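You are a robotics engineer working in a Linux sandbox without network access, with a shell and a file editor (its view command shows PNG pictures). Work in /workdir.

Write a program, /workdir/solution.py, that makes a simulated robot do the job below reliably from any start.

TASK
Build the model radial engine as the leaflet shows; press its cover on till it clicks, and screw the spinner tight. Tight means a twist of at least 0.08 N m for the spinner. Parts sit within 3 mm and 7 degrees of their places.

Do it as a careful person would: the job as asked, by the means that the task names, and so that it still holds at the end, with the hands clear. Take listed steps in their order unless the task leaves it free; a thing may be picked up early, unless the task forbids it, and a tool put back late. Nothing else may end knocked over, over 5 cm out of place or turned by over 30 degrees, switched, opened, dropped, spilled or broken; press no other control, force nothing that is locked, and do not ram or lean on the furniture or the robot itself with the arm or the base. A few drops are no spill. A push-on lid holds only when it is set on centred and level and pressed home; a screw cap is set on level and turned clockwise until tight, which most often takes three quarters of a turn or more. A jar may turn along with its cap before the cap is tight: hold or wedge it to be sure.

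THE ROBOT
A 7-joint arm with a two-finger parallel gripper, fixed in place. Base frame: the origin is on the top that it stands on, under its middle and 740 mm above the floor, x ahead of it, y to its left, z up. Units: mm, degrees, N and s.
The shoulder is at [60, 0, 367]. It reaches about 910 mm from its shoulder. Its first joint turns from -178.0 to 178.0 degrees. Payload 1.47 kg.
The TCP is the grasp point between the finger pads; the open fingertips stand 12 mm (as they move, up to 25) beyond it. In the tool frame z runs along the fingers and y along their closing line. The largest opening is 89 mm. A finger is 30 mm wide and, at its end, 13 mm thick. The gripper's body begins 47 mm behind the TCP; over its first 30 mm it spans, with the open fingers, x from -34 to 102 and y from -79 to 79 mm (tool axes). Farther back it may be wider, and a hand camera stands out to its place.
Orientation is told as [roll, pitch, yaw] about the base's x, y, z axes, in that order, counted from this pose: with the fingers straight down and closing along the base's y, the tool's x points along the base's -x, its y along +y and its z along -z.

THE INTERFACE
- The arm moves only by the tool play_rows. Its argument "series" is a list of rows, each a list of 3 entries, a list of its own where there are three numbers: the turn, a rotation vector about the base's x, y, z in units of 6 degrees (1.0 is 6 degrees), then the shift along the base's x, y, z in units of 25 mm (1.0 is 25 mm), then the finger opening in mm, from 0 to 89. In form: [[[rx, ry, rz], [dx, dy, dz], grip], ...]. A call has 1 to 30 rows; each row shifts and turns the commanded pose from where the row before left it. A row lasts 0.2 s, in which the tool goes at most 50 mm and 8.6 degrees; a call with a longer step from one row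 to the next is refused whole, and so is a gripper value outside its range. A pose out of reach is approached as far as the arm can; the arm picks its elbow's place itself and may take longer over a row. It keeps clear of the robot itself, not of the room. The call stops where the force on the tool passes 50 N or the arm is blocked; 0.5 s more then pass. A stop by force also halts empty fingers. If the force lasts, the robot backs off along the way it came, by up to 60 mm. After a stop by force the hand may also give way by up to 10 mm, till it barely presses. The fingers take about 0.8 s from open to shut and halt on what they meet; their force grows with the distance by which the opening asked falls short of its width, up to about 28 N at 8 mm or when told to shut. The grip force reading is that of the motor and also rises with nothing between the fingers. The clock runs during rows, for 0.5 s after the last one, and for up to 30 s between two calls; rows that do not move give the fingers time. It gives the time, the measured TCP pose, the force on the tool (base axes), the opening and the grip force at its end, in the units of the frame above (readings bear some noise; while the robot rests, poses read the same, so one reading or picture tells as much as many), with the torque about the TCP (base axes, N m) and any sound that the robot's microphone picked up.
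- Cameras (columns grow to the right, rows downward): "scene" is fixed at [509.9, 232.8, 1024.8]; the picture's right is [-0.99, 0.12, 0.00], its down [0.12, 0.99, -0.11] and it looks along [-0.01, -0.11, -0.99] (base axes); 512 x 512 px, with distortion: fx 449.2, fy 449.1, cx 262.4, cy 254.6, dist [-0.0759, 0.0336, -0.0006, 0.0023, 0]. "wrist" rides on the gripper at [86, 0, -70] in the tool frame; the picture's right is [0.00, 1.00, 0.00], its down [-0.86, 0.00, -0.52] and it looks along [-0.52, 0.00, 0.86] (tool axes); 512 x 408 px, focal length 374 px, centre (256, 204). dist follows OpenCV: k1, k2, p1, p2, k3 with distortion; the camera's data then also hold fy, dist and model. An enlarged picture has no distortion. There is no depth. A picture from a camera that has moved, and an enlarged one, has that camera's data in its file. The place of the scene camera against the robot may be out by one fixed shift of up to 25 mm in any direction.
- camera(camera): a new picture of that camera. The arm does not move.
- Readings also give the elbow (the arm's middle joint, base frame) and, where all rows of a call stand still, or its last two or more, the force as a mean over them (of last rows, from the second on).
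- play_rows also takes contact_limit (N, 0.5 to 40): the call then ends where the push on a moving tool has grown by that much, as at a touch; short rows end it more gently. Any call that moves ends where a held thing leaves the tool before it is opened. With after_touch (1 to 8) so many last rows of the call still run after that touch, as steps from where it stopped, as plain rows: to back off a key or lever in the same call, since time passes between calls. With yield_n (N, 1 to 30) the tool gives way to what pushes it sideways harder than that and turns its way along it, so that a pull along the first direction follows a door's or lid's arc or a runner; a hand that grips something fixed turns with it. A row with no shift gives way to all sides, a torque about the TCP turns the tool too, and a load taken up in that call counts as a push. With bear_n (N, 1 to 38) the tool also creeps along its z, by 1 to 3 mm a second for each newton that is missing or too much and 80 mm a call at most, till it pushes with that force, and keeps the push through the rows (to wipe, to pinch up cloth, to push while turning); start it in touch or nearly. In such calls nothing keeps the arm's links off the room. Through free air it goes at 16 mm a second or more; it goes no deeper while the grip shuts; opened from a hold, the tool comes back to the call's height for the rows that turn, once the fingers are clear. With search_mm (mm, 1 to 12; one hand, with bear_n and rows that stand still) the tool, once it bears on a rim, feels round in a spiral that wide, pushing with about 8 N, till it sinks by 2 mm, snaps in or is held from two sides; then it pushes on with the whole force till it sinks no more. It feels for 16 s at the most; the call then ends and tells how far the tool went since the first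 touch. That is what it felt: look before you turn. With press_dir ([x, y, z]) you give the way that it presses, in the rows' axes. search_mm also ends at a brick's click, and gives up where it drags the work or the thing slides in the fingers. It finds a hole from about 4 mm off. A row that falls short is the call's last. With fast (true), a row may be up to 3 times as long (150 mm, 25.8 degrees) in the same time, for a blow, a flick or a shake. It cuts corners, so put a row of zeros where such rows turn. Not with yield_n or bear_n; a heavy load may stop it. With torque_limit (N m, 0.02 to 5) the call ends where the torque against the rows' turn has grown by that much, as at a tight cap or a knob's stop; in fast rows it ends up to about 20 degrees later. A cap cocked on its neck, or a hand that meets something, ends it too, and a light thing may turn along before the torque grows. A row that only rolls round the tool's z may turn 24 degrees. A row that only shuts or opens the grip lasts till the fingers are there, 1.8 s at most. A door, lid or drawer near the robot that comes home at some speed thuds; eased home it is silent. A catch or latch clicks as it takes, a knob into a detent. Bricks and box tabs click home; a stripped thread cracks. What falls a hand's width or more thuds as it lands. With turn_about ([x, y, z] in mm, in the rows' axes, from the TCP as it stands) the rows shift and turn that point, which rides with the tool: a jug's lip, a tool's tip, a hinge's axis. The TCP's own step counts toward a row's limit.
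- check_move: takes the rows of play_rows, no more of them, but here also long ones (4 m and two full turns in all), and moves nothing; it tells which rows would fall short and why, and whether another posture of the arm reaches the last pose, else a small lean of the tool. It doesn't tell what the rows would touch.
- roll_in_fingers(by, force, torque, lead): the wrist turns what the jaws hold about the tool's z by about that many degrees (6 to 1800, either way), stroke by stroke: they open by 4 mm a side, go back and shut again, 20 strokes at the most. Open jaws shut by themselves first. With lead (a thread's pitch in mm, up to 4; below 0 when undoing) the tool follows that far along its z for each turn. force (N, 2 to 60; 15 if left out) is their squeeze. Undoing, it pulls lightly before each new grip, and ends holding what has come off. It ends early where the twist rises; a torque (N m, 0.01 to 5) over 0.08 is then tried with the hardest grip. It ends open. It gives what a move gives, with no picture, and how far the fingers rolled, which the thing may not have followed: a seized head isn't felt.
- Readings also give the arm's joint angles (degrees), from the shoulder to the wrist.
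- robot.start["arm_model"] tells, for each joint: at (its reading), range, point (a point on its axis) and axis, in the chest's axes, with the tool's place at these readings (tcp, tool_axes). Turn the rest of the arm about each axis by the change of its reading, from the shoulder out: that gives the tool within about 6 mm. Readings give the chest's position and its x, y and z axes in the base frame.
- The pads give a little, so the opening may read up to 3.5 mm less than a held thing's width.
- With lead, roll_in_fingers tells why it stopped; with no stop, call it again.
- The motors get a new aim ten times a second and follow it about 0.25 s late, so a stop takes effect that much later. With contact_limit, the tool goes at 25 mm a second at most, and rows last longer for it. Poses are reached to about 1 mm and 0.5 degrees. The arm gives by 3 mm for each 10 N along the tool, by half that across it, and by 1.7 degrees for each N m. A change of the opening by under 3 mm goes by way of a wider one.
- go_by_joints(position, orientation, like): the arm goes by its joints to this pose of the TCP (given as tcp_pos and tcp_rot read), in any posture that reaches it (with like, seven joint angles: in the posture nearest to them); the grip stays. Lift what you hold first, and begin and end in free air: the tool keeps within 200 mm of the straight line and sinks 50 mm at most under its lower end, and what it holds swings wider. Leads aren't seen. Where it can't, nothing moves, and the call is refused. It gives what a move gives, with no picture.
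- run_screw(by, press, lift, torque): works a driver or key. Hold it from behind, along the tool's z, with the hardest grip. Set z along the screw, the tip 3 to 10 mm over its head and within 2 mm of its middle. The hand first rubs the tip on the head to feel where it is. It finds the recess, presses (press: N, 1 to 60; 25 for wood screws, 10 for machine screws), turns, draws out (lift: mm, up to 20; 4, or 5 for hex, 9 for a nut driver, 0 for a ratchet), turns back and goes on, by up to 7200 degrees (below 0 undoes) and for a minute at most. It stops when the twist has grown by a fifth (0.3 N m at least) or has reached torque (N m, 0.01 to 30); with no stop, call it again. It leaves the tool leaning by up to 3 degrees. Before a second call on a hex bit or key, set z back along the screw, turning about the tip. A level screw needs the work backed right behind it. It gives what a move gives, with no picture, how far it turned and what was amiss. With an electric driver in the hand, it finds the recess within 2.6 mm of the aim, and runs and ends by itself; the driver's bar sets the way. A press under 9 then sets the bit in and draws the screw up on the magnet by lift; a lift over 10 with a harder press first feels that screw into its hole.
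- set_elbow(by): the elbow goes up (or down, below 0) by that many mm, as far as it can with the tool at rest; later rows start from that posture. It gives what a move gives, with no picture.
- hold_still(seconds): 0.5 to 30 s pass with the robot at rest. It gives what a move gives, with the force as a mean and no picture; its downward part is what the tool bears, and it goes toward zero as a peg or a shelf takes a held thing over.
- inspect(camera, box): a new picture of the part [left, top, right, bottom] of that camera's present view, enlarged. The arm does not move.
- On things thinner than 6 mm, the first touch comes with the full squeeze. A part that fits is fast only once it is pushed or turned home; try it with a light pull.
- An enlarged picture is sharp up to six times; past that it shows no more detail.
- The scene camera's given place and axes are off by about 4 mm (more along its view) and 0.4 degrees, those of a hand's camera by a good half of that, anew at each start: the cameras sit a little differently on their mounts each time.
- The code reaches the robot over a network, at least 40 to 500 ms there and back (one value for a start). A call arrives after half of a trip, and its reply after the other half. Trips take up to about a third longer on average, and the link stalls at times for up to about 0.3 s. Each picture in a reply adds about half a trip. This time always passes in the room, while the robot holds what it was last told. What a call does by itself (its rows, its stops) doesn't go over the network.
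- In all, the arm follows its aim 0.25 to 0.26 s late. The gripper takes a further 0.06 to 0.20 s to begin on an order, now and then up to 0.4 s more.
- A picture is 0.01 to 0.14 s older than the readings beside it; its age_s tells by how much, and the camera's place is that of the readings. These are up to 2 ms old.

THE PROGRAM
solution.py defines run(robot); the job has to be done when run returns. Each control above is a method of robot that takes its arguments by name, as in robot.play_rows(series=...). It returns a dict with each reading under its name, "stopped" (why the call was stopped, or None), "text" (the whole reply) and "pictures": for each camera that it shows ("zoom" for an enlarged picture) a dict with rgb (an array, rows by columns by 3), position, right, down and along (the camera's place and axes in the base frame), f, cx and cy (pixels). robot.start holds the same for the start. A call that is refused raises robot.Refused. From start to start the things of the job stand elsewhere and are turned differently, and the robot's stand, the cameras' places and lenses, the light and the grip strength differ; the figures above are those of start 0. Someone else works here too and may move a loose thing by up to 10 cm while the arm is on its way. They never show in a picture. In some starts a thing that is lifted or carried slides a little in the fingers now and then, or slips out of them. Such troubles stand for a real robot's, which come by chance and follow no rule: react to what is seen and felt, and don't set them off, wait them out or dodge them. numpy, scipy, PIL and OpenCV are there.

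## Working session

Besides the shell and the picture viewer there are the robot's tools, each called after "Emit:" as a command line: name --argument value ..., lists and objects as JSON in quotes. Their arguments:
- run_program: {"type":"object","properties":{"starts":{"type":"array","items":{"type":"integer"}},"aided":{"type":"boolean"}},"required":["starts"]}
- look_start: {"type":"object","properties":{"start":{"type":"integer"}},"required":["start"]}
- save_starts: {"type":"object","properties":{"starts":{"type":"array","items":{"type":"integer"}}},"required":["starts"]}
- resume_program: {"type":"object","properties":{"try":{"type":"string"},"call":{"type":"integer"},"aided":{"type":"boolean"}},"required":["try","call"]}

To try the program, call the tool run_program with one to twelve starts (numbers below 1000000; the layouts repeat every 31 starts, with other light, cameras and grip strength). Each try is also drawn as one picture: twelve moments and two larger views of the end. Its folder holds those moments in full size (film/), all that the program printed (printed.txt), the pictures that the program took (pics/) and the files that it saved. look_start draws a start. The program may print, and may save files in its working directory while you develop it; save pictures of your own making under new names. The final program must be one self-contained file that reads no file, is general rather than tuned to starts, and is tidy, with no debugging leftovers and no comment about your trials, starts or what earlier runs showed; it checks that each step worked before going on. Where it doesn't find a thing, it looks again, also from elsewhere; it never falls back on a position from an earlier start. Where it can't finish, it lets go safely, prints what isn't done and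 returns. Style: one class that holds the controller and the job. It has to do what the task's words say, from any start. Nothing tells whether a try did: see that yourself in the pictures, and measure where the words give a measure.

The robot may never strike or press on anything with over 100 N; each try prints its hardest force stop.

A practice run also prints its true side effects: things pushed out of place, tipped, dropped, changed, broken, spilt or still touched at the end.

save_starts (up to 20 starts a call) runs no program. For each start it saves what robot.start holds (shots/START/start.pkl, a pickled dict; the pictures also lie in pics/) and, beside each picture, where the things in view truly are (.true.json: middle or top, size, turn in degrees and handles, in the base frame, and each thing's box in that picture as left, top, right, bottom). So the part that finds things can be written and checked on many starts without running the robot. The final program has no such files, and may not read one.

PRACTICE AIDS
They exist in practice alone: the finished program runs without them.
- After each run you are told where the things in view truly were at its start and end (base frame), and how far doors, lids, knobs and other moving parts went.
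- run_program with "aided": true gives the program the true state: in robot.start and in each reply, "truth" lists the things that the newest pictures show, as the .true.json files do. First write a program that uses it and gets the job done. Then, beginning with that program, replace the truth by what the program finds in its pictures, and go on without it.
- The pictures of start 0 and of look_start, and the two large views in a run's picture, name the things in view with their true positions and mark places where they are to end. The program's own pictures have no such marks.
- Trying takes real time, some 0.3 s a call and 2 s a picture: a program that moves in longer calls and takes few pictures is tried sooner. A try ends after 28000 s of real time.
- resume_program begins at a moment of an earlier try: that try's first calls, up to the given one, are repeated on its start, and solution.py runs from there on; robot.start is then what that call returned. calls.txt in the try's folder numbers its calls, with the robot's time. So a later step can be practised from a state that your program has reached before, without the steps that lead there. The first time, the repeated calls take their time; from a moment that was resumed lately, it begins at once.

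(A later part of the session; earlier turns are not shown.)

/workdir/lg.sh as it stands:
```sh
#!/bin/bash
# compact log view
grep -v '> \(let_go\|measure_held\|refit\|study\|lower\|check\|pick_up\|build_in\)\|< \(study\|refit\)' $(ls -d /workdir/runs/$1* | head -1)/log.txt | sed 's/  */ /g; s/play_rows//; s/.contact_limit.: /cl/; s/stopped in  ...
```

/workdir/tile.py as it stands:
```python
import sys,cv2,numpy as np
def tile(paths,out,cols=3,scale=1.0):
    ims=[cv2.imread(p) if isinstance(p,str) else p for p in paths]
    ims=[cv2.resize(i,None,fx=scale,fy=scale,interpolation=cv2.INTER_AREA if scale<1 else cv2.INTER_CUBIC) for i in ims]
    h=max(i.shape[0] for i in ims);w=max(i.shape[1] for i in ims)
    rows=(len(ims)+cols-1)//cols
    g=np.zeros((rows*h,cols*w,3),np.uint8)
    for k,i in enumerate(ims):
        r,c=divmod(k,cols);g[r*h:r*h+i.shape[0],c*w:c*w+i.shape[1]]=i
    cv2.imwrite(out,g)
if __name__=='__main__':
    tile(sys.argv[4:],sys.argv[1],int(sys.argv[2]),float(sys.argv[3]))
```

Emit:
run_program --starts '[94,95,96,98,99,131,101,103,105,106,107,108]'

```text
start 94: the program ran to its end; ended at 964 s after 605 calls; force stops 0; side effects: none; picture: runs/030_start94/film.png
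truly, at the start (base frame, mm): exhaust ring middle [839.0, 26.0, 13.0], turned -47.0 degrees; finned cylinder middle [413.0, 137.0, 21.0], turned 103.0 degrees; finned cylinder middle [428.0, 277.0, 11.0], turned 173.0 degrees; finned cylinder middle [317.0, 199.0, 21.0], turned -51.0 degrees; finned cylinder middle [494.0, 237.0, 21.0], turned 64.0 degrees; finned cylinder middle [245.0, 232.0, 21.0], turned 161.0 degrees; finned cylinder middle [314.0, 117.0, 21.0], turned -167.0 degrees; finned cylinder middle [221.0, 63.0, 21.0], turned -10.0 degrees; ignition ring middle [825.0, 185.0, 15.0], turned 101.0 degrees; large gear middle [617.0, 273.0, 5.0], turned -19.0 degrees; small gear middle [491.0, -59.0, 15.0], turned 158.0 degrees; small gear middle [556.0, 206.0, 15.0], turned 157.0 degrees; small gear middle [608.0, 227.0, 15.0], turned -114.0 degrees; gear housing middle [720.0, 213.0, 22.0], turned -180.0 degrees; propeller middle [330.0, -37.0, 16.0], turned -180.0 degrees; hub plate middle [526.0, -15.0, 19.0], turned -180.0 degrees
truly, at the end (base frame, mm): exhaust ring middle [519.0, 120.0, 32.0], turned -180.0 degrees; finned cylinder middle [480.0, 89.0, 56.0], turned -141.0 degrees; finned cylinder middle [498.0, 165.0, 56.0], turned 116.0 degrees; finned cylinder middle [470.0, 131.0, 56.0], turned 167.0 degrees; finned cylinder middle [569.0, 131.0, 56.0], turned 13.0 degrees; finned cylinder middle [519.0, 69.0, 56.0], turned -90.0 degrees; finned cylinder middle [560.0, 89.0, 56.0], turned -39.0 degrees; finned cylinder middle [542.0, 166.0, 56.0], turned 64.0 degrees; ignition ring middle [519.0, 120.0, 75.0], turned 180.0 degrees; gear housing middle [519.0, 120.0, 88.0], turned -179.0 degrees; propeller middle [520.0, 120.0, 105.0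], turned -180.0 degrees; hub plate middle [520.0, 120.0, 112.0], turned -150.0 degrees; crankcase cover middle [520.0, 120.0, 77.0], turned 180.0 degrees; spinner middle [520.0, 120.0, 128.0], turned -6.0 degrees; crankcase middle [520.0, 120.0, 68.0], turned 180.0 degrees; engine kit board middle [520.0, 95.0, 9.0], turned 180.0 degrees
built 18 robot t 963.2 real 2263 calls 605

start 95: the program ran to its end; ended at 1072 s after 668 calls; force stops 0; side effects: none; picture: runs/030_start95/film.png
truly, at the start (base frame, mm): exhaust ring middle [692.0, -53.0, 16.0], turned 180.0 degrees; finned cylinder middle [379.0, 3.0, 21.0], turned -67.0 degrees; finned cylinder middle [179.0, 26.0, 21.0], turned 100.0 degrees; finned cylinder middle [356.0, 126.0, 21.0], turned -55.0 degrees; finned cylinder middle [509.0, 188.0, 21.0], turned -65.0 degrees; finned cylinder middle [307.0, 223.0, 11.0], turned 19.0 degrees; finned cylinder middle [462.0, -146.0, 11.0], turned 8.0 degrees; ignition ring middle [794.0, 65.0, 12.0], turned -80.0 degrees; large gear middle [393.0, 188.0, 15.0], turned 86.0 degrees; small gear middle [670.0, 187.0, 15.0], turned 55.0 degrees; small gear middle [807.0, -27.0, 5.0], turned 170.0 degrees; small gear middle [620.0, 168.0, 15.0], turned -7.0 degrees; gear housing middle [761.0, 196.0, 19.0], turned -38.0 degrees; propeller middle [280.0, -87.0, 16.0], turned 180.0 degrees; hub plate middle [476.0, -65.0, 19.0], turned 180.0 degrees; crankcase cover middle [558.0, -67.0, 21.0], turned 180.0 degrees
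truly, at the end (base frame, mm): exhaust ring middle [471.0, 69.0, 32.0], turned -179.0 degrees; finned cylinder middle [493.0, 116.0, 56.0], turned 64.0 degrees; finned cylinder middle [448.0, 116.0, 56.0], turned 116.0 degrees; finned cylinder middle [471.0, 19.0, 56.0], turned -90.0 degrees; finned cylinder middle [421.0, 81.0, 56.0], turned 167.0 degrees; finned cylinder middle [431.0, 38.0, 56.0], turned -141.0 degrees; finned cylinder middle [520.0, 81.0, 56.0], turned 13.0 degrees; finned cylinder middle [510.0, 38.0, 56.0], turned -39.0 degrees; ignition ring middle [470.0, 70.0, 75.0], turned 0.0 degrees; gear housing middle [470.0, 70.0, 88.0], turned -31.0 degrees; propeller middle [470.0, 70.0, 105.0], turned 179.0 degrees; hub plate middle [470.0, 70.0, 112.0], turned -151.0 degrees; crankcase cover middle [470.0, 70.0, 77.0], turned 180.0 degrees; spinner middle [470.0, 70.0, 128.0], turned 23.0 degrees; crankcase middle [470.0, 70.0, 68.0], turned -180.0 degrees; engine kit board middle [470.0, 45.0, 9.0], turned 180.0 degrees
built 18 robot t 1071.0 real 2451 calls 668

start 96: the program ran to its end; ended at 1378 s after 738 calls; force stops 0; side effects: none; picture: runs/030_start96/film.png
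truly, at the start (base frame, mm): exhaust ring middle [692.0, -53.0, 16.0], turned -180.0 degrees; finned cylinder middle [574.0, 197.0, 21.0], turned -122.0 degrees; finned cylinder middle [565.0, 69.0, 21.0], turned 71.0 degrees; finned cylinder middle [498.0, 178.0, 21.0], turned -82.0 degrees; finned cylinder middle [247.0, 136.0, 21.0], turned 17.0 degrees; finned cylinder middle [389.0, -94.0, 21.0], turned -11.0 degrees; finned cylinder middle [163.0, 82.0, 19.0], turned -33.0 degrees; finned cylinder middle [256.0, 223.0, 17.0], turned -78.0 degrees; ignition ring middle [702.0, 67.0, 16.0], turned -180.0 degrees; large gear middle [330.0, 54.0, 15.0], turned -40.0 degrees; small gear middle [600.0, 148.0, 15.0], turned -92.0 degrees; small gear middle [293.0, 18.0, 15.0], turned -12.0 degrees; small gear middle [674.0, 222.0, 5.0], turned -129.0 degrees; gear housing middle [753.0, 159.0, 22.0], turned 140.0 degrees; propeller middle [275.0, -41.0, 16.0], turned 178.0 degrees; hub plate middle [476.0, -65.0, 19.0], turned -180.0 degrees
truly, at the end (base frame, mm): exhaust ring middle [469.0, 71.0, 32.0], turned -179.0 degrees; finned cylinder middle [420.0, 82.0, 56.0], turned 167.0 degrees; finned cylinder middle [519.0, 82.0, 56.0], turned 13.0 degrees; finned cylinder middle [469.0, 20.0, 56.0], turned -90.0 degrees; finned cylinder middle [492.0, 116.0, 56.0], turned 64.0 degrees; finned cylinder middle [509.0, 39.0, 56.0], turned -39.0 degrees; finned cylinder middle [447.0, 116.0, 56.0], turned 116.0 degrees; finned cylinder middle [430.0, 39.0, 56.0], turned -141.0 degrees; ignition ring middle [469.0, 71.0, 75.0], turned 180.0 degrees; gear housing middle [470.0, 71.0, 88.0], turned 155.0 degrees; propeller middle [469.0, 71.0, 105.0], turned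 179.0 degrees; hub plate middle [469.0, 71.0, 112.0], turned -163.0 degrees; crankcase cover middle [469.0, 71.0, 77.0], turned 180.0 degrees; spinner middle [469.0, 71.0, 128.0], turned 140.0 degrees; crankcase middle [469.0, 71.0, 68.0], turned -180.0 degrees; engine kit board middle [470.0, 45.0, 9.0], turned -180.0 degrees
the arm was stopped (stopped in row 1: the held thing left the tool; the commanded pose is now the measured one); trying again
the cover is not where it was; trying again
the arm was stopped (stopped in row 12: the held thing left the tool; the commanded pose is now the measured one); trying again
the arm was stopped (stopped in row 10: the held thing left the tool; the commanded pose is now the measured one); trying again
the fingers missed the hub plate; trying again
built 18 robot t 1376.1 real 3034 calls 738

start 98: the program ran to its end; ended at 1189 s after 728 calls; force stops 0; side effects: none; picture: runs/030_start98/film.png
truly, at the start (base frame, mm): exhaust ring middle [729.0, -19.0, 16.0], turned -4.0 degrees; finned cylinder middle [476.0, -38.0, 21.0], turned 90.0 degrees; finned cylinder middle [564.0, 279.0, 11.0], turned -172.0 degrees; finned cylinder middle [413.0, 73.0, 21.0], turned 92.0 degrees; finned cylinder middle [290.0, 26.0, 21.0], turned 102.0 degrees; finned cylinder middle [428.0, 281.0, 11.0], turned -146.0 degrees; finned cylinder middle [330.0, 280.0, 11.0], turned 27.0 degrees; finned cylinder middle [306.0, 108.0, 21.0], turned 12.0 degrees; ignition ring middle [815.0, 112.0, 16.0], turned 8.0 degrees; large gear middle [793.0, 211.0, 15.0], turned -107.0 degrees; small gear middle [639.0, 61.0, 15.0], turned 144.0 degrees; small gear middle [651.0, 251.0, 15.0], turned 168.0 degrees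; small gear middle [434.0, 197.0, 15.0], turned 63.0 degrees; gear housing middle [711.0, 248.0, 22.0], turned 176.0 degrees; propeller middle [247.0, -43.0, 16.0], turned 88.0 degrees; hub plate middle [526.0, -15.0, 19.0], turned 180.0 degrees
truly, at the end (base frame, mm): exhaust ring middle [520.0, 119.0, 32.0], turned 2.0 degrees; finned cylinder middle [481.0, 88.0, 56.0], turned -142.0 degrees; finned cylinder middle [520.0, 69.0, 56.0], turned -90.0 degrees; finned cylinder middle [471.0, 131.0, 56.0], turned 167.0 degrees; finned cylinder middle [498.0, 166.0, 56.0], turned 116.0 degrees; finned cylinder middle [543.0, 165.0, 56.0], turned 64.0 degrees; finned cylinder middle [631.0, 117.0, 21.0], turned 76.0 degrees; finned cylinder middle [560.0, 88.0, 56.0], turned -39.0 degrees; ignition ring middle [519.0, 120.0, 75.0], turned -1.0 degrees; gear housing middle [520.0, 119.0, 88.0], turned -171.0 degrees; propeller middle [520.0, 120.0, 105.0], turned 179.0 degrees; hub plate middle [520.0, 120.0, 112.0], turned -175.0 degrees; crankcase cover middle [520.0, 120.0, 77.0], turned -180.0 degrees; spinner middle [520.0, 120.0, 128.0], turned -18.0 degrees; crankcase middle [520.0, 120.0, 68.0], turned 180.0 degrees; engine kit board middle [520.0, 95.0, 9.0], turned -180.0 degrees
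the fingers met something at the cylinder; trying again
the fingers met something at the cylinder; trying again
the fingers met something at the cylinder; trying again
the fingers met something at the small gear; trying again
built 18 robot t 1188.5 real 2714 calls 728

start 99: the program ran to its end; ended at 1162 s after 704 calls; force stops 0; side effects: pressed on wally- with the arm or base; picture: runs/030_start99/film.png
truly, at the start (base frame, mm): exhaust ring middle [642.0, 97.0, 16.0], turned -180.0 degrees; finned cylinder middle [204.0, 115.0, 21.0], turned -42.0 degrees; finned cylinder middle [476.0, 348.0, 21.0], turned 69.0 degrees; finned cylinder middle [390.0, 50.0, 21.0], turned -90.0 degrees; finned cylinder middle [122.0, 318.0, 21.0], turned 126.0 degrees; finned cylinder middle [183.0, 264.0, 21.0], turned -116.0 degrees; finned cylinder middle [192.0, 384.0, 11.0], turned -39.0 degrees; finned cylinder middle [345.0, 116.0, 21.0], turned -10.0 degrees; ignition ring middle [722.0, 277.0, 16.0], turned -90.0 degrees; large gear middle [524.0, 387.0, 5.0], turned -51.0 degrees; small gear middle [277.0, 198.0, 15.0], turned 86.0 degrees; small gear middle [312.0, 157.0, 15.0], turned 160.0 degrees; small gear middle [565.0, 276.0, 15.0], turned 156.0 degrees; gear housing middle [602.0, 344.0, 22.0], turned 101.0 degrees; propeller middle [230.0, 63.0, 16.0], turned -180.0 degrees; hub plate middle [426.0, 85.0, 19.0], turned -180.0 degrees
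truly, at the end (base frame, mm): exhaust ring middle [421.0, 220.0, 32.0], turned 180.0 degrees; finned cylinder middle [460.0, 189.0, 56.0], turned -39.0 degrees; finned cylinder middle [470.0, 231.0, 56.0], turned 13.0 degrees; finned cylinder middle [419.0, 170.0, 56.0], turned -90.0 degrees; finned cylinder middle [398.0, 266.0, 56.0], turned 115.0 degrees; finned cylinder middle [370.0, 231.0, 56.0], turned 167.0 degrees; finned cylinder middle [380.0, 189.0, 56.0], turned -142.0 degrees; finned cylinder middle [442.0, 266.0, 56.0], turned 64.0 degrees; ignition ring middle [420.0, 220.0, 75.0], turned -1.0 degrees; gear housing middle [420.0, 221.0, 88.0], turned 98.0 degrees; propeller middle [420.0, 220.0, 105.0], turned 180.0 degrees; hub plate middle [420.0, 221.0, 112.0], turned -161.0 degrees; crankcase cover middle [420.0, 220.0, 77.0], turned 180.0 degrees; spinner middle [420.0, 220.0, 128.0], turned -19.0 degrees; crankcase middle [420.0, 220.0, 68.0], turned 180.0 degrees; engine kit board middle [420.0, 195.0, 9.0], turned 180.0 degrees
the fingers met something at the cylinder; trying again
the arm was stopped (stopped in row 1: the arm was blocked (forearm on something outside); the commanded pose is now the measured one); trying again
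the arm was stopped (stopped in row 1: the arm was blocked (forearm on something outside); the commanded pose is now the measured one); trying again
the arm was stopped (stopped in row 2: the arm was blocked (forearm on something outside); the commanded pose is now the measured one); trying again
the arm was stopped (stopped in row 3: the arm was blocked (forearm on something outside); the commanded pose is now the measured one); trying again
built 18 robot t 1161.2 real 2783 calls 704

start 131: the program ran to its end; ended at 1053 s after 639 calls; force stops 0; side effects: none; picture: runs/030_start131/film.png
truly, at the start (base frame, mm): exhaust ring middle [682.0, -31.0, 16.0], turned 179.0 degrees; finned cylinder middle [154.0, 76.0, 11.0], turned 78.0 degrees; finned cylinder middle [334.0, 112.0, 21.0], turned -180.0 degrees; finned cylinder middle [615.0, 158.0, 21.0], turned 91.0 degrees; finned cylinder middle [368.0, -33.0, 21.0], turned -117.0 degrees; finned cylinder middle [332.0, 186.0, 21.0], turned -168.0 degrees; finned cylinder middle [150.0, 198.0, 11.0], turned -94.0 degrees; finned cylinder middle [177.0, -24.0, 21.0], turned 157.0 degrees; ignition ring middle [454.0, 209.0, 15.0], turned -51.0 degrees; large gear middle [602.0, 235.0, 5.0], turned 174.0 degrees; small gear middle [698.0, -101.0, 15.0], turned -64.0 degrees; small gear middle [810.0, -74.0, 5.0], turned 37.0 degrees; small gear middle [584.0, 114.0, 15.0], turned -87.0 degrees; gear housing middle [670.0, 163.0, 22.0], turned 180.0 degrees; propeller middle [280.0, -87.0, 16.0], turned 180.0 degrees; hub plate middle [476.0, -65.0, 19.0], turned 180.0 degrees
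truly, at the end (base frame, mm): exhaust ring middle [470.0, 71.0, 32.0], turned 180.0 degrees; finned cylinder middle [510.0, 39.0, 56.0], turned -39.0 degrees; finned cylinder middle [448.0, 116.0, 56.0], turned 116.0 degrees; finned cylinder middle [421.0, 82.0, 56.0], turned 167.0 degrees; finned cylinder middle [431.0, 38.0, 56.0], turned -141.0 degrees; finned cylinder middle [470.0, 19.0, 56.0], turned -90.0 degrees; finned cylinder middle [520.0, 81.0, 56.0], turned 13.0 degrees; finned cylinder middle [493.0, 116.0, 56.0], turned 64.0 degrees; ignition ring middle [470.0, 71.0, 75.0], turned 0.0 degrees; gear housing middle [471.0, 70.0, 88.0], turned -177.0 degrees; propeller middle [470.0, 71.0, 105.0], turned -180.0 degrees; hub plate middle [471.0, 70.0, 112.0], turned -160.0 degrees; crankcase cover middle [470.0, 70.0, 77.0], turned -60.0 degrees; spinner middle [470.0, 70.0, 128.0], turned 81.0 degrees; crankcase middle [470.0, 70.0, 68.0], turned 180.0 degrees; engine kit board middle [470.0, 45.0, 9.0], turned 180.0 degrees
built 18 robot t 1051.8 real 2458 calls 639

start 101: the program ran to its end; ended at 1138 s after 624 calls; force stops 0; side effects: none; picture: runs/030_start101/film.png
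truly, at the start (base frame, mm): exhaust ring middle [727.0, 27.0, 16.0], turned 6.0 degrees; finned cylinder middle [290.0, 304.0, 21.0], turned -102.0 degrees; finned cylinder middle [569.0, 111.0, 21.0], turned -3.0 degrees; finned cylinder middle [353.0, 74.0, 21.0], turned -79.0 degrees; finned cylinder middle [418.0, 64.0, 21.0], turned 148.0 degrees; finned cylinder middle [252.0, 140.0, 21.0], turned -176.0 degrees; finned cylinder middle [196.0, 90.0, 21.0], turned -95.0 degrees; finned cylinder middle [264.0, 69.0, 21.0], turned -42.0 degrees; ignition ring middle [755.0, 178.0, 16.0], turned 44.0 degrees; large gear middle [730.0, 336.0, 5.0], turned 41.0 degrees; small gear middle [593.0, 204.0, 15.0], turned 102.0 degrees; small gear middle [612.0, 303.0, 15.0], turned 153.0 degrees; small gear middle [379.0, 324.0, 5.0], turned 148.0 degrees; gear housing middle [486.0, 298.0, 22.0], turned -134.0 degrees; propeller middle [280.0, 13.0, 16.0], turned -180.0 degrees; hub plate middle [476.0, 35.0, 19.0], turned -180.0 degrees
truly, at the end (base frame, mm): exhaust ring middle [471.0, 170.0, 32.0], turned 0.0 degrees; finned cylinder middle [421.0, 182.0, 56.0], turned 167.0 degrees; finned cylinder middle [520.0, 182.0, 56.0], turned 13.0 degrees; finned cylinder middle [471.0, 120.0, 56.0], turned -90.0 degrees; finned cylinder middle [431.0, 139.0, 56.0], turned -141.0 degrees; finned cylinder middle [448.0, 216.0, 56.0], turned 116.0 degrees; finned cylinder middle [510.0, 139.0, 56.0], turned -39.0 degrees; finned cylinder middle [493.0, 216.0, 56.0], turned 64.0 degrees; ignition ring middle [471.0, 171.0, 75.0], turned 0.0 degrees; gear housing middle [471.0, 170.0, 88.0], turned -161.0 degrees; propeller middle [471.0, 170.0, 105.0], turned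 -180.0 degrees; hub plate middle [470.0, 170.0, 112.0], turned -166.0 degrees; crankcase cover middle [470.0, 170.0, 77.0], turned 60.0 degrees; spinner middle [470.0, 170.0, 128.0], turned 101.0 degrees; crankcase middle [470.0, 170.0, 68.0], turned 180.0 degrees; engine kit board middle [470.0, 145.0, 9.0], turned 180.0 degrees
the arm was stopped (out of reach); trying again
built 18 robot t 1136.9 real 2609 calls 624

start 103: the program ran to its end; ended at 1369 s after 659 calls; force stops 0; side effects: none; picture: runs/030_start103/film.png
truly, at the start (base frame, mm): exhaust ring middle [757.0, -23.0, 13.0], turned -93.0 degrees; finned cylinder middle [402.0, 256.0, 21.0], turned 16.0 degrees; finned cylinder middle [183.0, 256.0, 21.0], turned 147.0 degrees; finned cylinder middle [426.0, 9.0, 21.0], turned -112.0 degrees; finned cylinder middle [630.0, 44.0, 21.0], turned -114.0 degrees; finned cylinder middle [289.0, 96.0, 21.0], turned -157.0 degrees; finned cylinder middle [474.0, 284.0, 21.0], turned 31.0 degrees; finned cylinder middle [324.0, 8.0, 21.0], turned 16.0 degrees; ignition ring middle [795.0, 166.0, 13.0], turned -166.0 degrees; large gear middle [399.0, 313.0, 10.0], turned -22.0 degrees; small gear middle [452.0, 338.0, 5.0], turned -46.0 degrees; small gear middle [490.0, 89.0, 15.0], turned -95.0 degrees; small gear middle [351.0, 59.0, 15.0], turned -25.0 degrees; gear housing middle [639.0, 319.0, 18.0], turned -67.0 degrees; propeller middle [174.0, 68.0, 16.0], turned 89.0 degrees; hub plate middle [476.0, 35.0, 19.0], turned 180.0 degrees
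truly, at the end (base frame, mm): exhaust ring middle [471.0, 169.0, 32.0], turned 0.0 degrees; finned cylinder middle [492.0, 215.0, 56.0], turned 64.0 degrees; finned cylinder middle [470.0, 119.0, 56.0], turned -90.0 degrees; finned cylinder middle [420.0, 181.0, 56.0], turned 167.0 degrees; finned cylinder middle [430.0, 139.0, 56.0], turned -142.0 degrees; finned cylinder middle [448.0, 215.0, 56.0], turned 116.0 degrees; finned cylinder middle [519.0, 181.0, 56.0], turned 13.0 degrees; finned cylinder middle [509.0, 138.0, 56.0], turned -39.0 degrees; ignition ring middle [470.0, 170.0, 75.0], turned 180.0 degrees; gear housing middle [469.0, 170.0, 88.0], turned -104.0 degrees; propeller middle [470.0, 170.0, 105.0], turned -5.0 degrees; hub plate middle [469.0, 170.0, 112.0], turned -158.0 degrees; crankcase cover middle [470.0, 170.0, 77.0], turned -175.0 degrees; spinner middle [470.0, 170.0, 128.0], turned 86.0 degrees; crankcase middle [470.0, 170.0, 68.0], turned 180.0 degrees; engine kit board middle [470.0, 145.0, 9.0], turned 180.0 degrees
the propeller is not where it was; trying again
built 18 robot t 1367.0 real 2968 calls 659

start 105: the program ran to its end; ended at 1149 s after 706 calls; force stops 0; side effects: none; picture: runs/030_start105/film.png
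truly, at the start (base frame, mm): exhaust ring middle [812.0, -124.0, 12.0], turned -111.0 degrees; finned cylinder middle [414.0, -9.0, 21.0], turned -173.0 degrees; finned cylinder middle [422.0, 70.0, 21.0], turned -64.0 degrees; finned cylinder middle [421.0, 225.0, 11.0], turned -20.0 degrees; finned cylinder middle [537.0, 204.0, 21.0], turned 149.0 degrees; finned cylinder middle [210.0, 128.0, 18.0], turned -154.0 degrees; finned cylinder middle [360.0, 154.0, 21.0], turned -31.0 degrees; finned cylinder middle [400.0, -97.0, 21.0], turned -139.0 degrees; ignition ring middle [830.0, 56.0, 15.0], turned 12.0 degrees; large gear middle [507.0, -123.0, 10.0], turned -82.0 degrees; small gear middle [834.0, 179.0, 7.0], turned -89.0 degrees; small gear middle [335.0, 202.0, 15.0], turned -179.0 degrees; small gear middle [726.0, 48.0, 15.0], turned -18.0 degrees; gear housing middle [748.0, 154.0, 22.0], turned -77.0 degrees; propeller middle [280.0, -116.0, 15.0], turned -92.0 degrees; hub plate middle [526.0, -65.0, 19.0], turned -180.0 degrees
truly, at the end (base frame, mm): exhaust ring middle [522.0, 70.0, 32.0], turned 0.0 degrees; finned cylinder middle [481.0, 39.0, 56.0], turned -141.0 degrees; finned cylinder middle [560.0, 39.0, 56.0], turned -39.0 degrees; finned cylinder middle [570.0, 82.0, 56.0], turned 13.0 degrees; finned cylinder middle [471.0, 82.0, 56.0], turned 167.0 degrees; finned cylinder middle [543.0, 116.0, 56.0], turned 64.0 degrees; finned cylinder middle [499.0, 116.0, 56.0], turned 116.0 degrees; finned cylinder middle [520.0, 20.0, 56.0], turned -90.0 degrees; ignition ring middle [521.0, 70.0, 75.0], turned 0.0 degrees; gear housing middle [520.0, 70.0, 88.0], turned -62.0 degrees; propeller middle [521.0, 71.0, 105.0], turned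 0.0 degrees; hub plate middle [521.0, 71.0, 112.0], turned -158.0 degrees; crankcase cover middle [521.0, 70.0, 77.0], turned -180.0 degrees; spinner middle [521.0, 70.0, 128.0], turned 122.0 degrees; crankcase middle [521.0, 70.0, 68.0], turned -180.0 degrees; engine kit board middle [520.0, 45.0, 9.0], turned 180.0 degrees
the arm was stopped (stopped in row 7: the held thing left the tool; the commanded pose is now the measured one); trying again
the arm was stopped (stopped in row 23: the held thing left the tool; the commanded pose is now the measured one); trying again
the fingers met something at the large gear; trying again
built 18 robot t 1148.4 real 2590 calls 706

start 106: the program ran to its end; ended at 1260 s after 572 calls; force stops 0; side effects: none; picture: runs/030_start106/film.png
truly, at the start (base frame, mm): exhaust ring middle [822.0, 41.0, 16.0], turned -173.0 degrees; finned cylinder middle [535.0, 321.0, 11.0], turned -173.0 degrees; finned cylinder middle [311.0, 189.0, 21.0], turned -170.0 degrees; finned cylinder middle [359.0, 321.0, 17.0], turned -81.0 degrees; finned cylinder middle [477.0, 34.0, 21.0], turned 77.0 degrees; finned cylinder middle [279.0, 311.0, 19.0], turned -63.0 degrees; finned cylinder middle [442.0, 300.0, 21.0], turned -103.0 degrees; finned cylinder middle [185.0, 259.0, 11.0], turned -84.0 degrees; ignition ring middle [841.0, 226.0, 13.0], turned 11.0 degrees; large gear middle [384.0, 261.0, 15.0], turned -40.0 degrees; small gear middle [622.0, 325.0, 5.0], turned -101.0 degrees; small gear middle [779.0, 124.0, 15.0], turned -167.0 degrees; small gear middle [607.0, 188.0, 15.0], turned -142.0 degrees; gear housing middle [708.0, 298.0, 22.0], turned -8.0 degrees; propeller middle [377.0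, 62.0, 16.0], turned 56.0 degrees; hub plate middle [526.0, 35.0, 19.0], turned -180.0 degrees
truly, at the end (base frame, mm): exhaust ring middle [520.0, 171.0, 32.0], turned 179.0 degrees; finned cylinder middle [470.0, 181.0, 56.0], turned 167.0 degrees; finned cylinder middle [498.0, 216.0, 56.0], turned 116.0 degrees; finned cylinder middle [481.0, 138.0, 56.0], turned -141.0 degrees; finned cylinder middle [569.0, 182.0, 56.0], turned 13.0 degrees; finned cylinder middle [520.0, 119.0, 56.0], turned -90.0 degrees; finned cylinder middle [420.0, 309.0, 19.0], turned -104.0 degrees; finned cylinder middle [185.0, 259.0, 11.0], turned -84.0 degrees; ignition ring middle [842.0, 226.0, 13.0], turned 11.0 degrees; large gear middle [384.0, 261.0, 15.0], turned -40.0 degrees; small gear middle [622.0, 325.0, 5.0], turned -101.0 degrees; small gear middle [779.0, 124.0, 15.0], turned -167.0 degrees; small gear middle [607.0, 188.0, 15.0], turned -142.0 degrees; gear housing middle [708.0, 298.0, 22.0], turned -8.0 degrees; propeller middle [377.0, 62.0, 16.0], turned 56.0 degrees; hub plate middle [526.0, 35.0, 19.0], turned -180.0 degrees
the cylinder is not where it was; trying again
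the cylinder is not where it was; trying again
the cylinder is not where it was; trying again
the cylinder is not where it was; trying again
the cylinder is not where it was; trying again
the cylinder is not where it was; trying again
the cylinder is not where it was; trying again
the cylinder is not where it was; trying again
the cylinder is not where it was; trying again
the cylinder is not where it was; trying again
the cylinder is not where it was; trying again
the cylinder is not where it was; trying again
the cylinder is not where it was; trying again
the cylinder is not where it was; trying again
the cylinder is not where it was; trying again
the cylinder is not where it was; trying again
the cylinder is not where it was; trying again
the cylinder is not where it was; trying again
the cylinder is not where it was; trying again
^^^^^^^^^^
  File "solution.py", line 1593, in fetch
    raise RuntimeError(f"the {name} is not built in")
RuntimeError: the cylinder is not built in

built 6 robot t 1259.5 real 2400 calls 572

start 107: the program ran to its end; ended at 1072 s after 626 calls; force stops 0; side effects: none; picture: runs/030_start107/film.png
truly, at the start (base frame, mm): exhaust ring middle [742.0, -53.0, 16.0], turned 180.0 degrees; finned cylinder middle [302.0, 18.0, 21.0], turned -117.0 degrees; finned cylinder middle [223.0, -19.0, 21.0], turned 89.0 degrees; finned cylinder middle [388.0, -41.0, 21.0], turned -10.0 degrees; finned cylinder middle [269.0, 199.0, 21.0], turned 9.0 degrees; finned cylinder middle [354.0, 113.0, 21.0], turned 117.0 degrees; finned cylinder middle [559.0, -19.0, 21.0], turned -170.0 degrees; finned cylinder middle [471.0, 219.0, 17.0], turned -69.0 degrees; ignition ring middle [711.0, 61.0, 16.0], turned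 -19.0 degrees; large gear middle [708.0, 237.0, 5.0], turned -30.0 degrees; small gear middle [614.0, 218.0, 5.0], turned 122.0 degrees; small gear middle [572.0, 148.0, 15.0], turned -3.0 degrees; small gear middle [428.0, 216.0, 5.0], turned 132.0 degrees; gear housing middle [720.0, 163.0, 22.0], turned 180.0 degrees; propeller middle [330.0, -87.0, 16.0], turned 180.0 degrees; hub plate middle [526.0, -65.0, 19.0], turned 180.0 degrees
truly, at the end (base frame, mm): exhaust ring middle [520.0, 69.0, 32.0], turned -180.0 degrees; finned cylinder middle [498.0, 115.0, 56.0], turned 116.0 degrees; finned cylinder middle [542.0, 115.0, 56.0], turned 64.0 degrees; finned cylinder middle [570.0, 81.0, 56.0], turned 13.0 degrees; finned cylinder middle [560.0, 38.0, 56.0], turned -39.0 degrees; finned cylinder middle [480.0, 38.0, 56.0], turned -141.0 degrees; finned cylinder middle [520.0, 19.0, 56.0], turned -90.0 degrees; finned cylinder middle [471.0, 81.0, 56.0], turned 167.0 degrees; ignition ring middle [520.0, 70.0, 75.0], turned 0.0 degrees; gear housing middle [520.0, 70.0, 88.0], turned -166.0 degrees; propeller middle [520.0, 69.0, 105.0], turned -180.0 degrees; hub plate middle [520.0, 69.0, 112.0], turned -180.0 degrees; crankcase cover middle [520.0, 70.0, 77.0], turned 180.0 degrees; spinner middle [520.0, 70.0, 128.0], turned 90.0 degrees; crankcase middle [520.0, 70.0, 68.0], turned -180.0 degrees; engine kit board middle [520.0, 45.0, 9.0], turned 180.0 degrees
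the fingers missed the cover; trying again
the fingers missed the small gear; trying again
built 18 robot t 1071.2 real 2383 calls 626

start 108: the program ran to its end; ended at 1043 s after 658 calls; force stops 0; side effects: none; picture: runs/030_start108/film.png
truly, at the start (base frame, mm): exhaust ring middle [732.0, 83.0, 16.0], turned 3.0 degrees; finned cylinder middle [663.0, 268.0, 21.0], turned 82.0 degrees; finned cylinder middle [356.0, 96.0, 21.0], turned -41.0 degrees; finned cylinder middle [317.0, 241.0, 21.0], turned 75.0 degrees; finned cylinder middle [598.0, 37.0, 21.0], turned -98.0 degrees; finned cylinder middle [231.0, 331.0, 11.0], turned -17.0 degrees; finned cylinder middle [379.0, 321.0, 11.0], turned -17.0 degrees; finned cylinder middle [297.0, 343.0, 11.0], turned 4.0 degrees; ignition ring middle [828.0, 243.0, 14.0], turned 98.0 degrees; large gear middle [356.0, 157.0, 15.0], turned 177.0 degrees; small gear middle [719.0, -10.0, 15.0], turned 116.0 degrees; small gear middle [606.0, 217.0, 15.0], turned 155.0 degrees; small gear middle [436.0, 156.0, 15.0], turned -36.0 degrees; gear housing middle [735.0, 239.0, 22.0], turned 9.0 degrees; propeller middle [269.0, 75.0, 16.0], turned 78.0 degrees; hub plate middle [526.0, 35.0, 19.0], turned -180.0 degrees
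truly, at the end (base frame, mm): exhaust ring middle [522.0, 170.0, 32.0], turned 2.0 degrees; finned cylinder middle [543.0, 215.0, 56.0], turned 64.0 degrees; finned cylinder middle [520.0, 119.0, 56.0], turned -90.0 degrees; finned cylinder middle [570.0, 181.0, 56.0], turned 13.0 degrees; finned cylinder middle [481.0, 138.0, 56.0], turned -141.0 degrees; finned cylinder middle [560.0, 138.0, 56.0], turned -39.0 degrees; finned cylinder middle [471.0, 181.0, 56.0], turned 167.0 degrees; finned cylinder middle [498.0, 215.0, 56.0], turned 116.0 degrees; ignition ring middle [521.0, 170.0, 75.0], turned 0.0 degrees; gear housing middle [521.0, 169.0, 88.0], turned -4.0 degrees; propeller middle [520.0, 169.0, 105.0], turned 0.0 degrees; hub plate middle [521.0, 170.0, 112.0], turned -157.0 degrees; crankcase cover middle [521.0, 170.0, 77.0], turned 60.0 degrees; spinner middle [521.0, 170.0, 128.0], turned -154.0 degrees; crankcase middle [521.0, 170.0, 68.0], turned 180.0 degrees; engine kit board middle [520.0, 145.0, 9.0], turned 180.0 degrees
built 18 robot t 1042.6 real 2477 calls 658
```

```bash
cd /workdir; python3 an.py 030 9 | cut -c1-150
```

```text
030_start101 stages 2 postures 3 Fmax 7.6 607 spinner
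     112 cylinder: let_go ('the arm was stopped (out of reach)') w 59.5 [304.1, 247.4, 118.4]
     112 cylinder: stage ('the arm was stopped (out of reach)') w 59.5 [304.1, 247.4, 118.4]
     340 cover: short 45.9
     547 propeller: short 12.8
030_start103 stages 3 postures 2 Fmax 8.6 642 spinner
     46 exhaust ring: NOTE slid measure_held True
     325 cover: SEAT [-0. 0.01 0.28] yaw 5.5 tilt 0.2 [0.52, 0.52, 0.52, 0.34]
     348 ignition ring: short 9.0
     511 propeller: NOTE no more plans_for propeller [174.17 68.29 10.59] yaw 89.5 tilt 0.9 t0.2
     511 propeller: NOTE no more skewed_plans propeller [174.17 68.29 10.59] yaw 89.5 tilt 0.9 t0.3
     513 propeller: > push propeller 
     524 locate propeller [242.51 17.37 9.93] yaw 88.3 tilt 5.7 m 0.09 off [-2.58 -9.53 -0.69] sunk 1.25 gree
     524 locate propeller [232.75 7.21 9.86] yaw 177.9 tilt 15.8 m 0.16 off [-11.83 -21.13 -0.93] sunk 3.37 g
     542 propeller: NOTE no more plans_for propeller [168.29 68.03 9.76] yaw 23.0 tilt 9.0 t0.5
030_start105 stages 5 postures 5 Fmax 8.7 689 spinner
     45 exhaust ring: stage ('the arm was stopped (stopped in row 7: the held thing left the tool)') w 0.0 [728.8, -12.7, 62.4]
     471 small gear: NOTE no more plans_for small gear [828.99 179.12 6.85] yaw 52.1 tilt 89.8 t0.4
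     480 small gear: stage ('the arm was stopped (stopped in row 23: the held thing left the tool)') w 3.9 [372.7, 180.6, 63.3]
     515 small gear: short 12.2
     538 large gear: pick_up ('the fingers met something at the large gear') w 30.0 [507.3, -135.1, 44.9]
030_start106 stages 1 postures 10 Fmax 4.2 193 cylinder
     63 locate cylinder [430.89 310.61 13.23] yaw 74.0 tilt 90.5 m 0.16 off [-21.22 13.12 -7.15] sunk 4.79 g
     63 locate cylinder [429.83 306.77 16.29] yaw -103.9 tilt 97.8 m 0.19 off [-22.38 8.46 -5.45] sunk 4.05 
     84 locate cylinder [429.9 307.36 20.13] yaw -105.2 tilt 100.9 m 0.20 off [-0.44 -0.03 -0.84] sunk 2.04 
     84 locate cylinder [429.9 307.36 20.13] yaw -105.2 tilt 100.9 m 0.20 off [-0.44 -0.03 -0.84] sunk 2.04 
     234 locate cylinder [430.09 307.09 19. ] yaw -104.8 tilt 101.1 m 0.19 off [ 0.41 2.02 -4.12] sunk 1.92 g
     234 locate cylinder [430.09 307.09 19. ] yaw -104.8 tilt 101.1 m 0.19 off [ 0.41 2.02 -4.12] sunk 1.92 g
     281 locate cylinder [429.97 307.25 18.62] yaw -104.4 tilt 99.6 m 0.20 off [-0.74 3.25 -5.62] sunk 2.11 g
     281 locate cylinder [429.97 307.25 18.62] yaw -104.4 tilt 99.6 m 0.20 off [-0.74 3.25 -5.62] sunk 2.11 g
     299 locate cylinder [430.03 307.17 19.01] yaw -105.0 tilt 101.3 m 0.19 off [-0.31 0.25 -2.17] sunk 1.94 
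030_start107 stages 1 postures 2 Fmax 5.9 189 cylinder
     283 cover: pick_up ('the fingers missed the cover') w 70.6 [605.8, -92.1, 42.4]
     429 small gear: pick_up ('the fingers missed the small gear') w 25.2 [614.0, 228.2, 34.5]
     582 hub plate: short 2.2
     613 spinner: short 4.7
030_start108 stages 4 postures 5 Fmax 9.0 569 propeller
     365 ignition ring: NOTE slid measure_held True
     507 large gear: short 25.2
     572 propeller: short 12.8
030_start131 stages 4 postures 4 Fmax 10.6 622 spinner
     210 cylinder: short 1.7
     297 cylinder: NOTE no more plans_for cylinder [154.34 74.97 0.31] yaw 78.5 tilt 0.8 t0.4
     491 locate large gear [601.89 234.87 -0.15] yaw -2.2 tilt 1.0 m 0.32 off [-0.83 0.1 -0.08] sunk 0.28 gre
030_start94 stages 3 postures 4 Fmax 7.6 588 spinner
     556 hub plate: short 1.6
030_start95 stages 6 postures 5 Fmax 10.3 79 cylinder
     465 locate small gear [670.61 186.25 9.75] yaw -2.8 tilt 0.2 m 0.31 off [ 0.62 -0.6 -0.47] sunk 0.27 gre
030_start96 stages 2 postures 3 Fmax 7.2 252 cylinder
     73 cylinder: build_in ('the arm was stopped (stopped in row 1: the held thing left the tool)') w 9.4 [501.0, 174.3, 101.0]
     215 cylinder: short 17.0
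     296 locate cylinder [165.52 80.71 8.39] yaw -32.5 tilt 18.5 m 0.22 off [-2.14 2.14 0.24] sunk 0.21 green
     296 cylinder: NOTE no more plans_for cylinder [165.52 80.71 8.39] yaw -32.5 tilt 18.5 t0.2
     347 locate cover [554.37 -82.11 9.6 ] yaw 18.8 tilt 0.9 m 0.04 off [ -3.88 -15.49 0.63] sunk 0.93 green 
     464 small gear: heard: thud
     464 small gear: build_in ('the arm was stopped (stopped in row 12: the held thing left the tool)') w 4.0 [541.4, 112.1, 180.0]
     491 small gear: heard: thud
     491 small gear: build_in ('the arm was stopped (stopped in row 10: the held thing left the tool)') w 4.2 [488.5, 79.4, 140.4]
030_start98 stages 2 postures 5 Fmax 8.5 712 spinner
     138 cylinder: short 6.8
     151 cylinder: short 3.6
     166 cylinder: SEAT [ 0.03 -0.01 3.71] yaw -0.9 tilt 1.6 [0.22, 0.27, 0.23, 0.26]
     197 cylinder: pick_up ('the fingers met something at the cylinder') w 25.5 [413.2, 75.9, 49.8]
     221 cylinder: pick_up ('the fingers met something at the cylinder') w 25.9 [412.8, 85.2, 49.3]
     245 cylinder: pick_up ('the fingers met something at the cylinder') w 25.7 [413.9, 75.3, 49.9]
     472 small gear: pick_up ('the fingers met something at the small gear') w 24.5 [429.2, 194.4, 46.1]
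030_start99 stages 2 postures 3 Fmax 7.8 84 cylinder
     84 cylinder: short 18.4
     211 cylinder: pick_up ('the fingers met something at the cylinder') w 30.7 [352.1, 113.9, 47.5]
     288 cylinder: pick_up ('the arm was stopped (stopped in row 1: the arm was blocked (forearm on something outside))') w 31.2 
     311 cylinder: pick_up ('the arm was stopped (stopped in row 1: the arm was blocked (forearm on something outside))') w 30.9 
     314 cylinder: survey ('the arm was stopped (stopped in row 2: the arm was blocked (forearm on something outside))') w 88.7 [
     314 cylinder: recover ('the arm was stopped (stopped in row 2: the arm was blocked (forearm on something outside))') w 88.7 
     316 cylinder: survey ('the arm was stopped (stopped in row 3: the arm was blocked (forearm on something outside))') w 88.7 [
     316 cylinder: recover ('the arm was stopped (stopped in row 3: the arm was blocked (forearm on something outside))') w 88.7 
     359 cylinder: short 7.6
```

```bash
cd /workdir && ./lg.sh 030_start98 190 | awk -F'[][ ]+' '$2>=118 && $2<=200' | cut -c1-175
```

```text
[119 213.2] go_by_joints 0 | p [351.7, 291.4, 339.6] F [0.0, -0.2, 0.1] w 31.2 
[122 215.8] fit go_in 1 d [0.18 -0.26 -0.01] [0.05 0.11 0.17] m 0.39
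[122 215.8] fit go_in 3 d [-0. -0.27 -0.18] [-0.44 -0.01 0.16] m 0.35
[126 225.3] picked w 19.9 [42 18 3 141 -3 21 20]
[129 228.4] hfit [0.01 -0.13 0.04] [-0.03 0.08 -0.15] 0.26
[129 228.4] hfit [0.57 -0.06 -0.63] [0.21 -1.39 -0.19] 0.27
[130 228.4] fit refit_engine 1 d [0.38 -0.06 0.] [0. 0. 0.17] m 0.34
[134 235.2]  16 {cl6} | STOP14 p [594.2, 136.5, 83.3] F [-1.0, 0.2, -0.1] w 19.9 
[135 236.3]  3 {} | p [594.2, 136.4, 83.5] F [-3.6, 0.6, 2.2] w 19.9 mean force: [-2.53, 0.61, 2.8]
[136 237.5]  3 {} | p [594.2, 136.3, 83.4] F [-0.8, 0.8, 4.0] w 19.9 mean force: [-2.54, 1.52, 3.56]
[137 238.7]  3 {} | p [594.1, 136.3, 83.4] F [-1.0, 1.4, 3.2] w 19.9 mean force: [-1.06, 0.77, 3.25]
[138 239.9]  3 {} | p [594.1, 136.3, 83.4] F [-0.6, 0.6, 3.7] w 19.9 mean force: [-1.06, 1.01, 3.27]
[138 239.9] < lower_onto 6.81424262107673
[140 242.1] hfit [-0.05 -0.3 0.01] [0. 0.03 -0.2] 0.24
[140 242.1] hfit [-0.74 -0.44 -0.85] [-0.46 2.08 -0.19] 0.30
[141 242.1] fit refit_engine 1 d [-0.01 0.15 0.] [-0. 0. 0.03] m 0.33
[143 247.2]  16 {cl6} | STOP15 p [593.0, 137.0, 82.8] F [0.8, -0.2, 1.3] w 19.9 
[144 248.4]  3 {} | p [593.2, 137.1, 82.4] F [-1.8, -0.4, 3.5] w 19.9 mean force: [-0.9, -0.01, 3.43]
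[145 249.6]  3 {} | p [593.1, 137.2, 82.6] F [1.1, -0.3, 3.5] w 19.9 mean force: [0.91, -0.48, 3.2]
[146 250.8]  3 {} | p [593.1, 137.1, 82.6] F [2.2, 2.2, 2.1] w 19.9 mean force: [1.87, 0.91, 2.19]
[147 252.1]  2 {cl6} | STOP2 p [593.1, 137.1, 82.5] F [0.3, 1.2, 1.9] w 19.9 
[148 253.2]  3 {} | p [593.1, 137.4, 82.2] F [-2.0, 0.3, 4.7] w 19.9 mean force: [-1.95, -0.18, 5.8]
[149 254.4]  3 {} | p [593.2, 137.3, 81.9] F [-3.8, 0.7, 6.8] w 19.9 mean force: [-2.67, 0.65, 6.62]
[150 255.6]  3 {} | p [593.2, 137.3, 81.9] F [-2.2, 0.9, 6.7] w 19.9 mean force: [-2.61, 0.01, 7.28]
[151 256.8]  3 {} | p [593.1, 137.2, 81.9] F [-0.4, 0.0, 6.2] w 19.9 mean force: [-1.29, 0.41, 6.26]
[151 256.8] < lower_onto 3.5624414821355046
[153 259.3] hfit [-0.07 0.43 -0.] [0.02 0.01 -0.33] 0.31
[153 259.3] hfit [-0.13 0.44 -0.04] [0.1 0.05 -0.33] 0.31
[154 259.3] fit refit_engine 1 d [-0.26 -0.08 0.] [0. 0. -0.07] m 0.32
[158 266.4]  15 {cl6} | p [593.3, 136.3, 79.2] F [1.1, -0.4, 4.2] w 19.9 
[159 267.6]  3 {} | p [593.2, 136.3, 78.8] F [2.2, -0.1, 3.9] w 19.9 mean force: [2.59, 0.24, 3.46]
[159 267.6] < lower_onto 0.4205919777876588
[165 273.8] fit refit_engine 1 d [-0.22 0.03 0.] [0. -0. -0.06] m 0.44
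[166 273.8] SEAT [0.03 -0.01 3.71] yaw -0.9 tilt 1.6 [0.22, 0.27, 0.23, 0.26]
[166 273.8] > fetch cylinder
[172 279.7] locate cylinder [564.69 278.34 0.64] yaw -172.5 tilt 0.7 m 0.33 off [-0.41 0.05 0.19] sunk -0.33 green 0.0
[172 279.7] plan plan cylinder stage cost 5.1 (1.5) w54.4 o11 [578. 29. 26. 0. 1. 248.] [654. 1. 35. -0. -0. 179.] tcp [0.2 -4. 25.4] t8.4
[175 293.4] fit go_in 1 d [-0.25 0.45 -0.1] [-0.09 -0.02 0.07] m 0.32
[175 293.4] fit go_in 3 d [-0.05 -0.07 -0.6] [-0.44 -0.44 0.23] m 0.31
[179 302.0] picked w 54.2 [12 43 19 101 -19 40 -56]
[179 302.0] > stage 
[182 306.3] hfit [0.72 -0.78 -0.] [-0. -0. -0.04] 0.30
[182 306.3] hfit [0.76 -0.78 -0.06] [-0.03 -0.17 -0.01] 0.31
[183 310.3]  15 {cl6} | p [714.2, 8.9, 36.7] F [1.0, 1.0, -0.2] w 54.2 
[183 310.3] < lower_onto 0.027168982672860054
[192 322.9] locate cylinder [412.93 71.92 9.93] yaw 91.8 tilt 0.3 m 0.39 off [0.08 0.29 0.67] sunk 0.19 green 0.03
[192 322.9] plan plan cylinder seat cost 1.6 (1.2) w19.9 o6 [361. 12. 38. 0. 0. 79.] [468. 21. 74. 0. -0. 94.] tcp [5. 0. 28.4] t0.8
[195 330.2] fit go_in 1 d [0.08 0.01 0.02] [-0.06 0.3 -0.02] m 0.44
[195 330.2] fit go_in 3 d [0.04 -0.01 0.13] [0.01 0.17 -0.02] m 0.39
[197 334.5]  9 {cl6} | STOP5 p [413.2, 75.9, 49.8] F [-0.8, 0.3, 1.4] w 25.5 
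[197 334.5] !! pick_up RuntimeError('the fingers met something at the cylinder') w 25.5 [413.2, 75.9, 49.8]
[197 334.5] > recover
[198 336.7] > survey
```

```bash
cd /workdir && R=runs/030_start98; ./lg.sh 030_start98 190 | awk -F'[][ ]+' '$2>=110 && $2<=119' | cut -c1-190; python3 tile.py /tmp/a.png 3 0.8 $R/ov0129_*held.jpg $R/ov0140_*held.jpg $R/ov0153_*held.jpg $R/ov0166_*seat.jpg $R/ov0165_*refit*.jpg $(ls $R/ov02[5-9]*refit*.jpg | head -1); grep -n "heard" $R/log.txt | head; grep -c . $R/calls.txt; ./lg.sh 030_start98 400 | grep -A1 '> survey' | grep -v '>' | cut -c1-330 | head -3
```

```text
[110 195.8] SEAT [-0.03 -0.24 -0.23] yaw 0.2 tilt 0.8 [0.34, 0.32, 0.26, 0.24]
[110 195.8] > fetch cylinder
[116 202.6] locate cylinder [329.86 280. 0.56] yaw 26.7 tilt 0.6 m 0.39 off [0.05 0.19 0.51] sunk -0.26 green 0.0
[116 202.6] plan plan cylinder seat cost 2.4 (2.3) w19.9 o11 [412. 45. 32. -0. -1. 162.] [551. 14. 77. -0. -0. 178.] tcp [25. -0. 31.4] t0.4
[116 202.6] > set_posture 
[119 213.2] go_by_joints 0 | p [351.7, 291.4, 339.6] F [0.0, -0.2, 0.1] w 31.2 
357:[ 419  687.6]        play_rows 24 {'contact_limit': 6} |  p [520.1, 119.8, 89.9] F [2.9, 0.1, 2.5] w 60.2 heard: snap
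728
[30 43.5] exhau 729,-20 t0 m65; ignit 815,111 t1 m58; prope 247,-43 t1 m71; housi 712,247 t1 m72; spinn 668,117 t3 m80; cover 609,-18 t1 m65; cylin 290,24 t3 m38; cylin 305,108 t2 m34; cylin 412,71 t5 m37; cylin 329,280 t4 m36; cylin 429,281 t5 m36; cylin 476,-39 t2 m34; cylin 565,279 t3 m35; hub p 526,-16 t8 m88; small 434,197 
--
[210 345.5] ignit 816,111 t1 m57; prope 247,-43 t1 m70; housi 712,247 t1 m70; spinn 668,116 t3 m79; cover 609,-18 t1 m65; cylin 351,196 t1 m40; cylin 290,24 t2 m38; cylin 306,108 t1 m35; cylin 711,9 t2 m37; cylin 412,71 t5 m39; hub p 526,-18 t7 m90; large 794,211 t7 m53; small 434,197 t5 m55; small 638,60 t10 m59; small 652,251 
```

View /tmp/a.png

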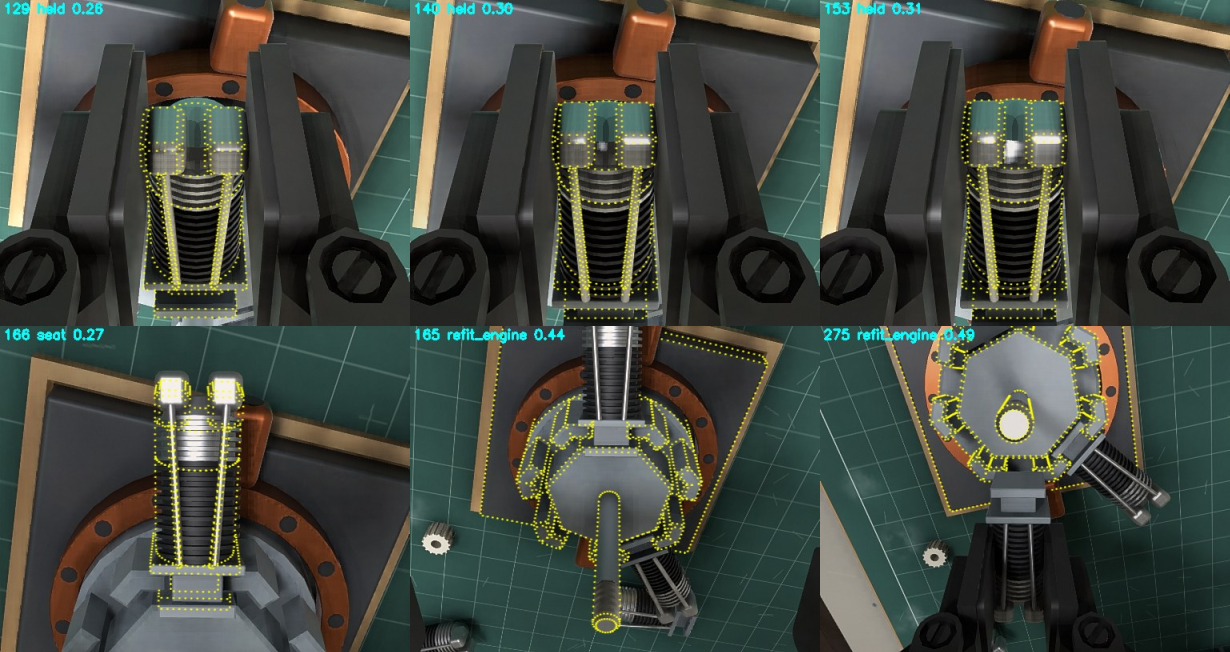

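```bash
cd /workdir && R=runs/030_start98; python3 tile.py /tmp/a.png 4 0.55 $(ls $R/ov0[23]*refit*.jpg | head -12); ./lg.sh 030_start98 400 | grep -A1 '> survey' | grep -v '>' | grep -o '^\[[0-9 .]*\]\|cylin [-0-9,]*' | tr '\n' ' '
```

```text
[30 43.5] cylin 290,24 cylin 305,108 cylin 412,71 cylin 329,280 cylin 429,281 cylin 476,-39 cylin 565,279 [210 345.5] cylin 351,196 cylin 290,24 cylin 306,108 cylin 711,9 cylin 412,71 [234 391.2] cylin 351,195 cylin 413,71 cylin 306,107 cylin 711,9 cylin 290,25 [258 440.1] cylin 290,25 cylin 710,8 cylin 413,73 cylin 305,107 cylin 350,196 [485 767.7] 
```

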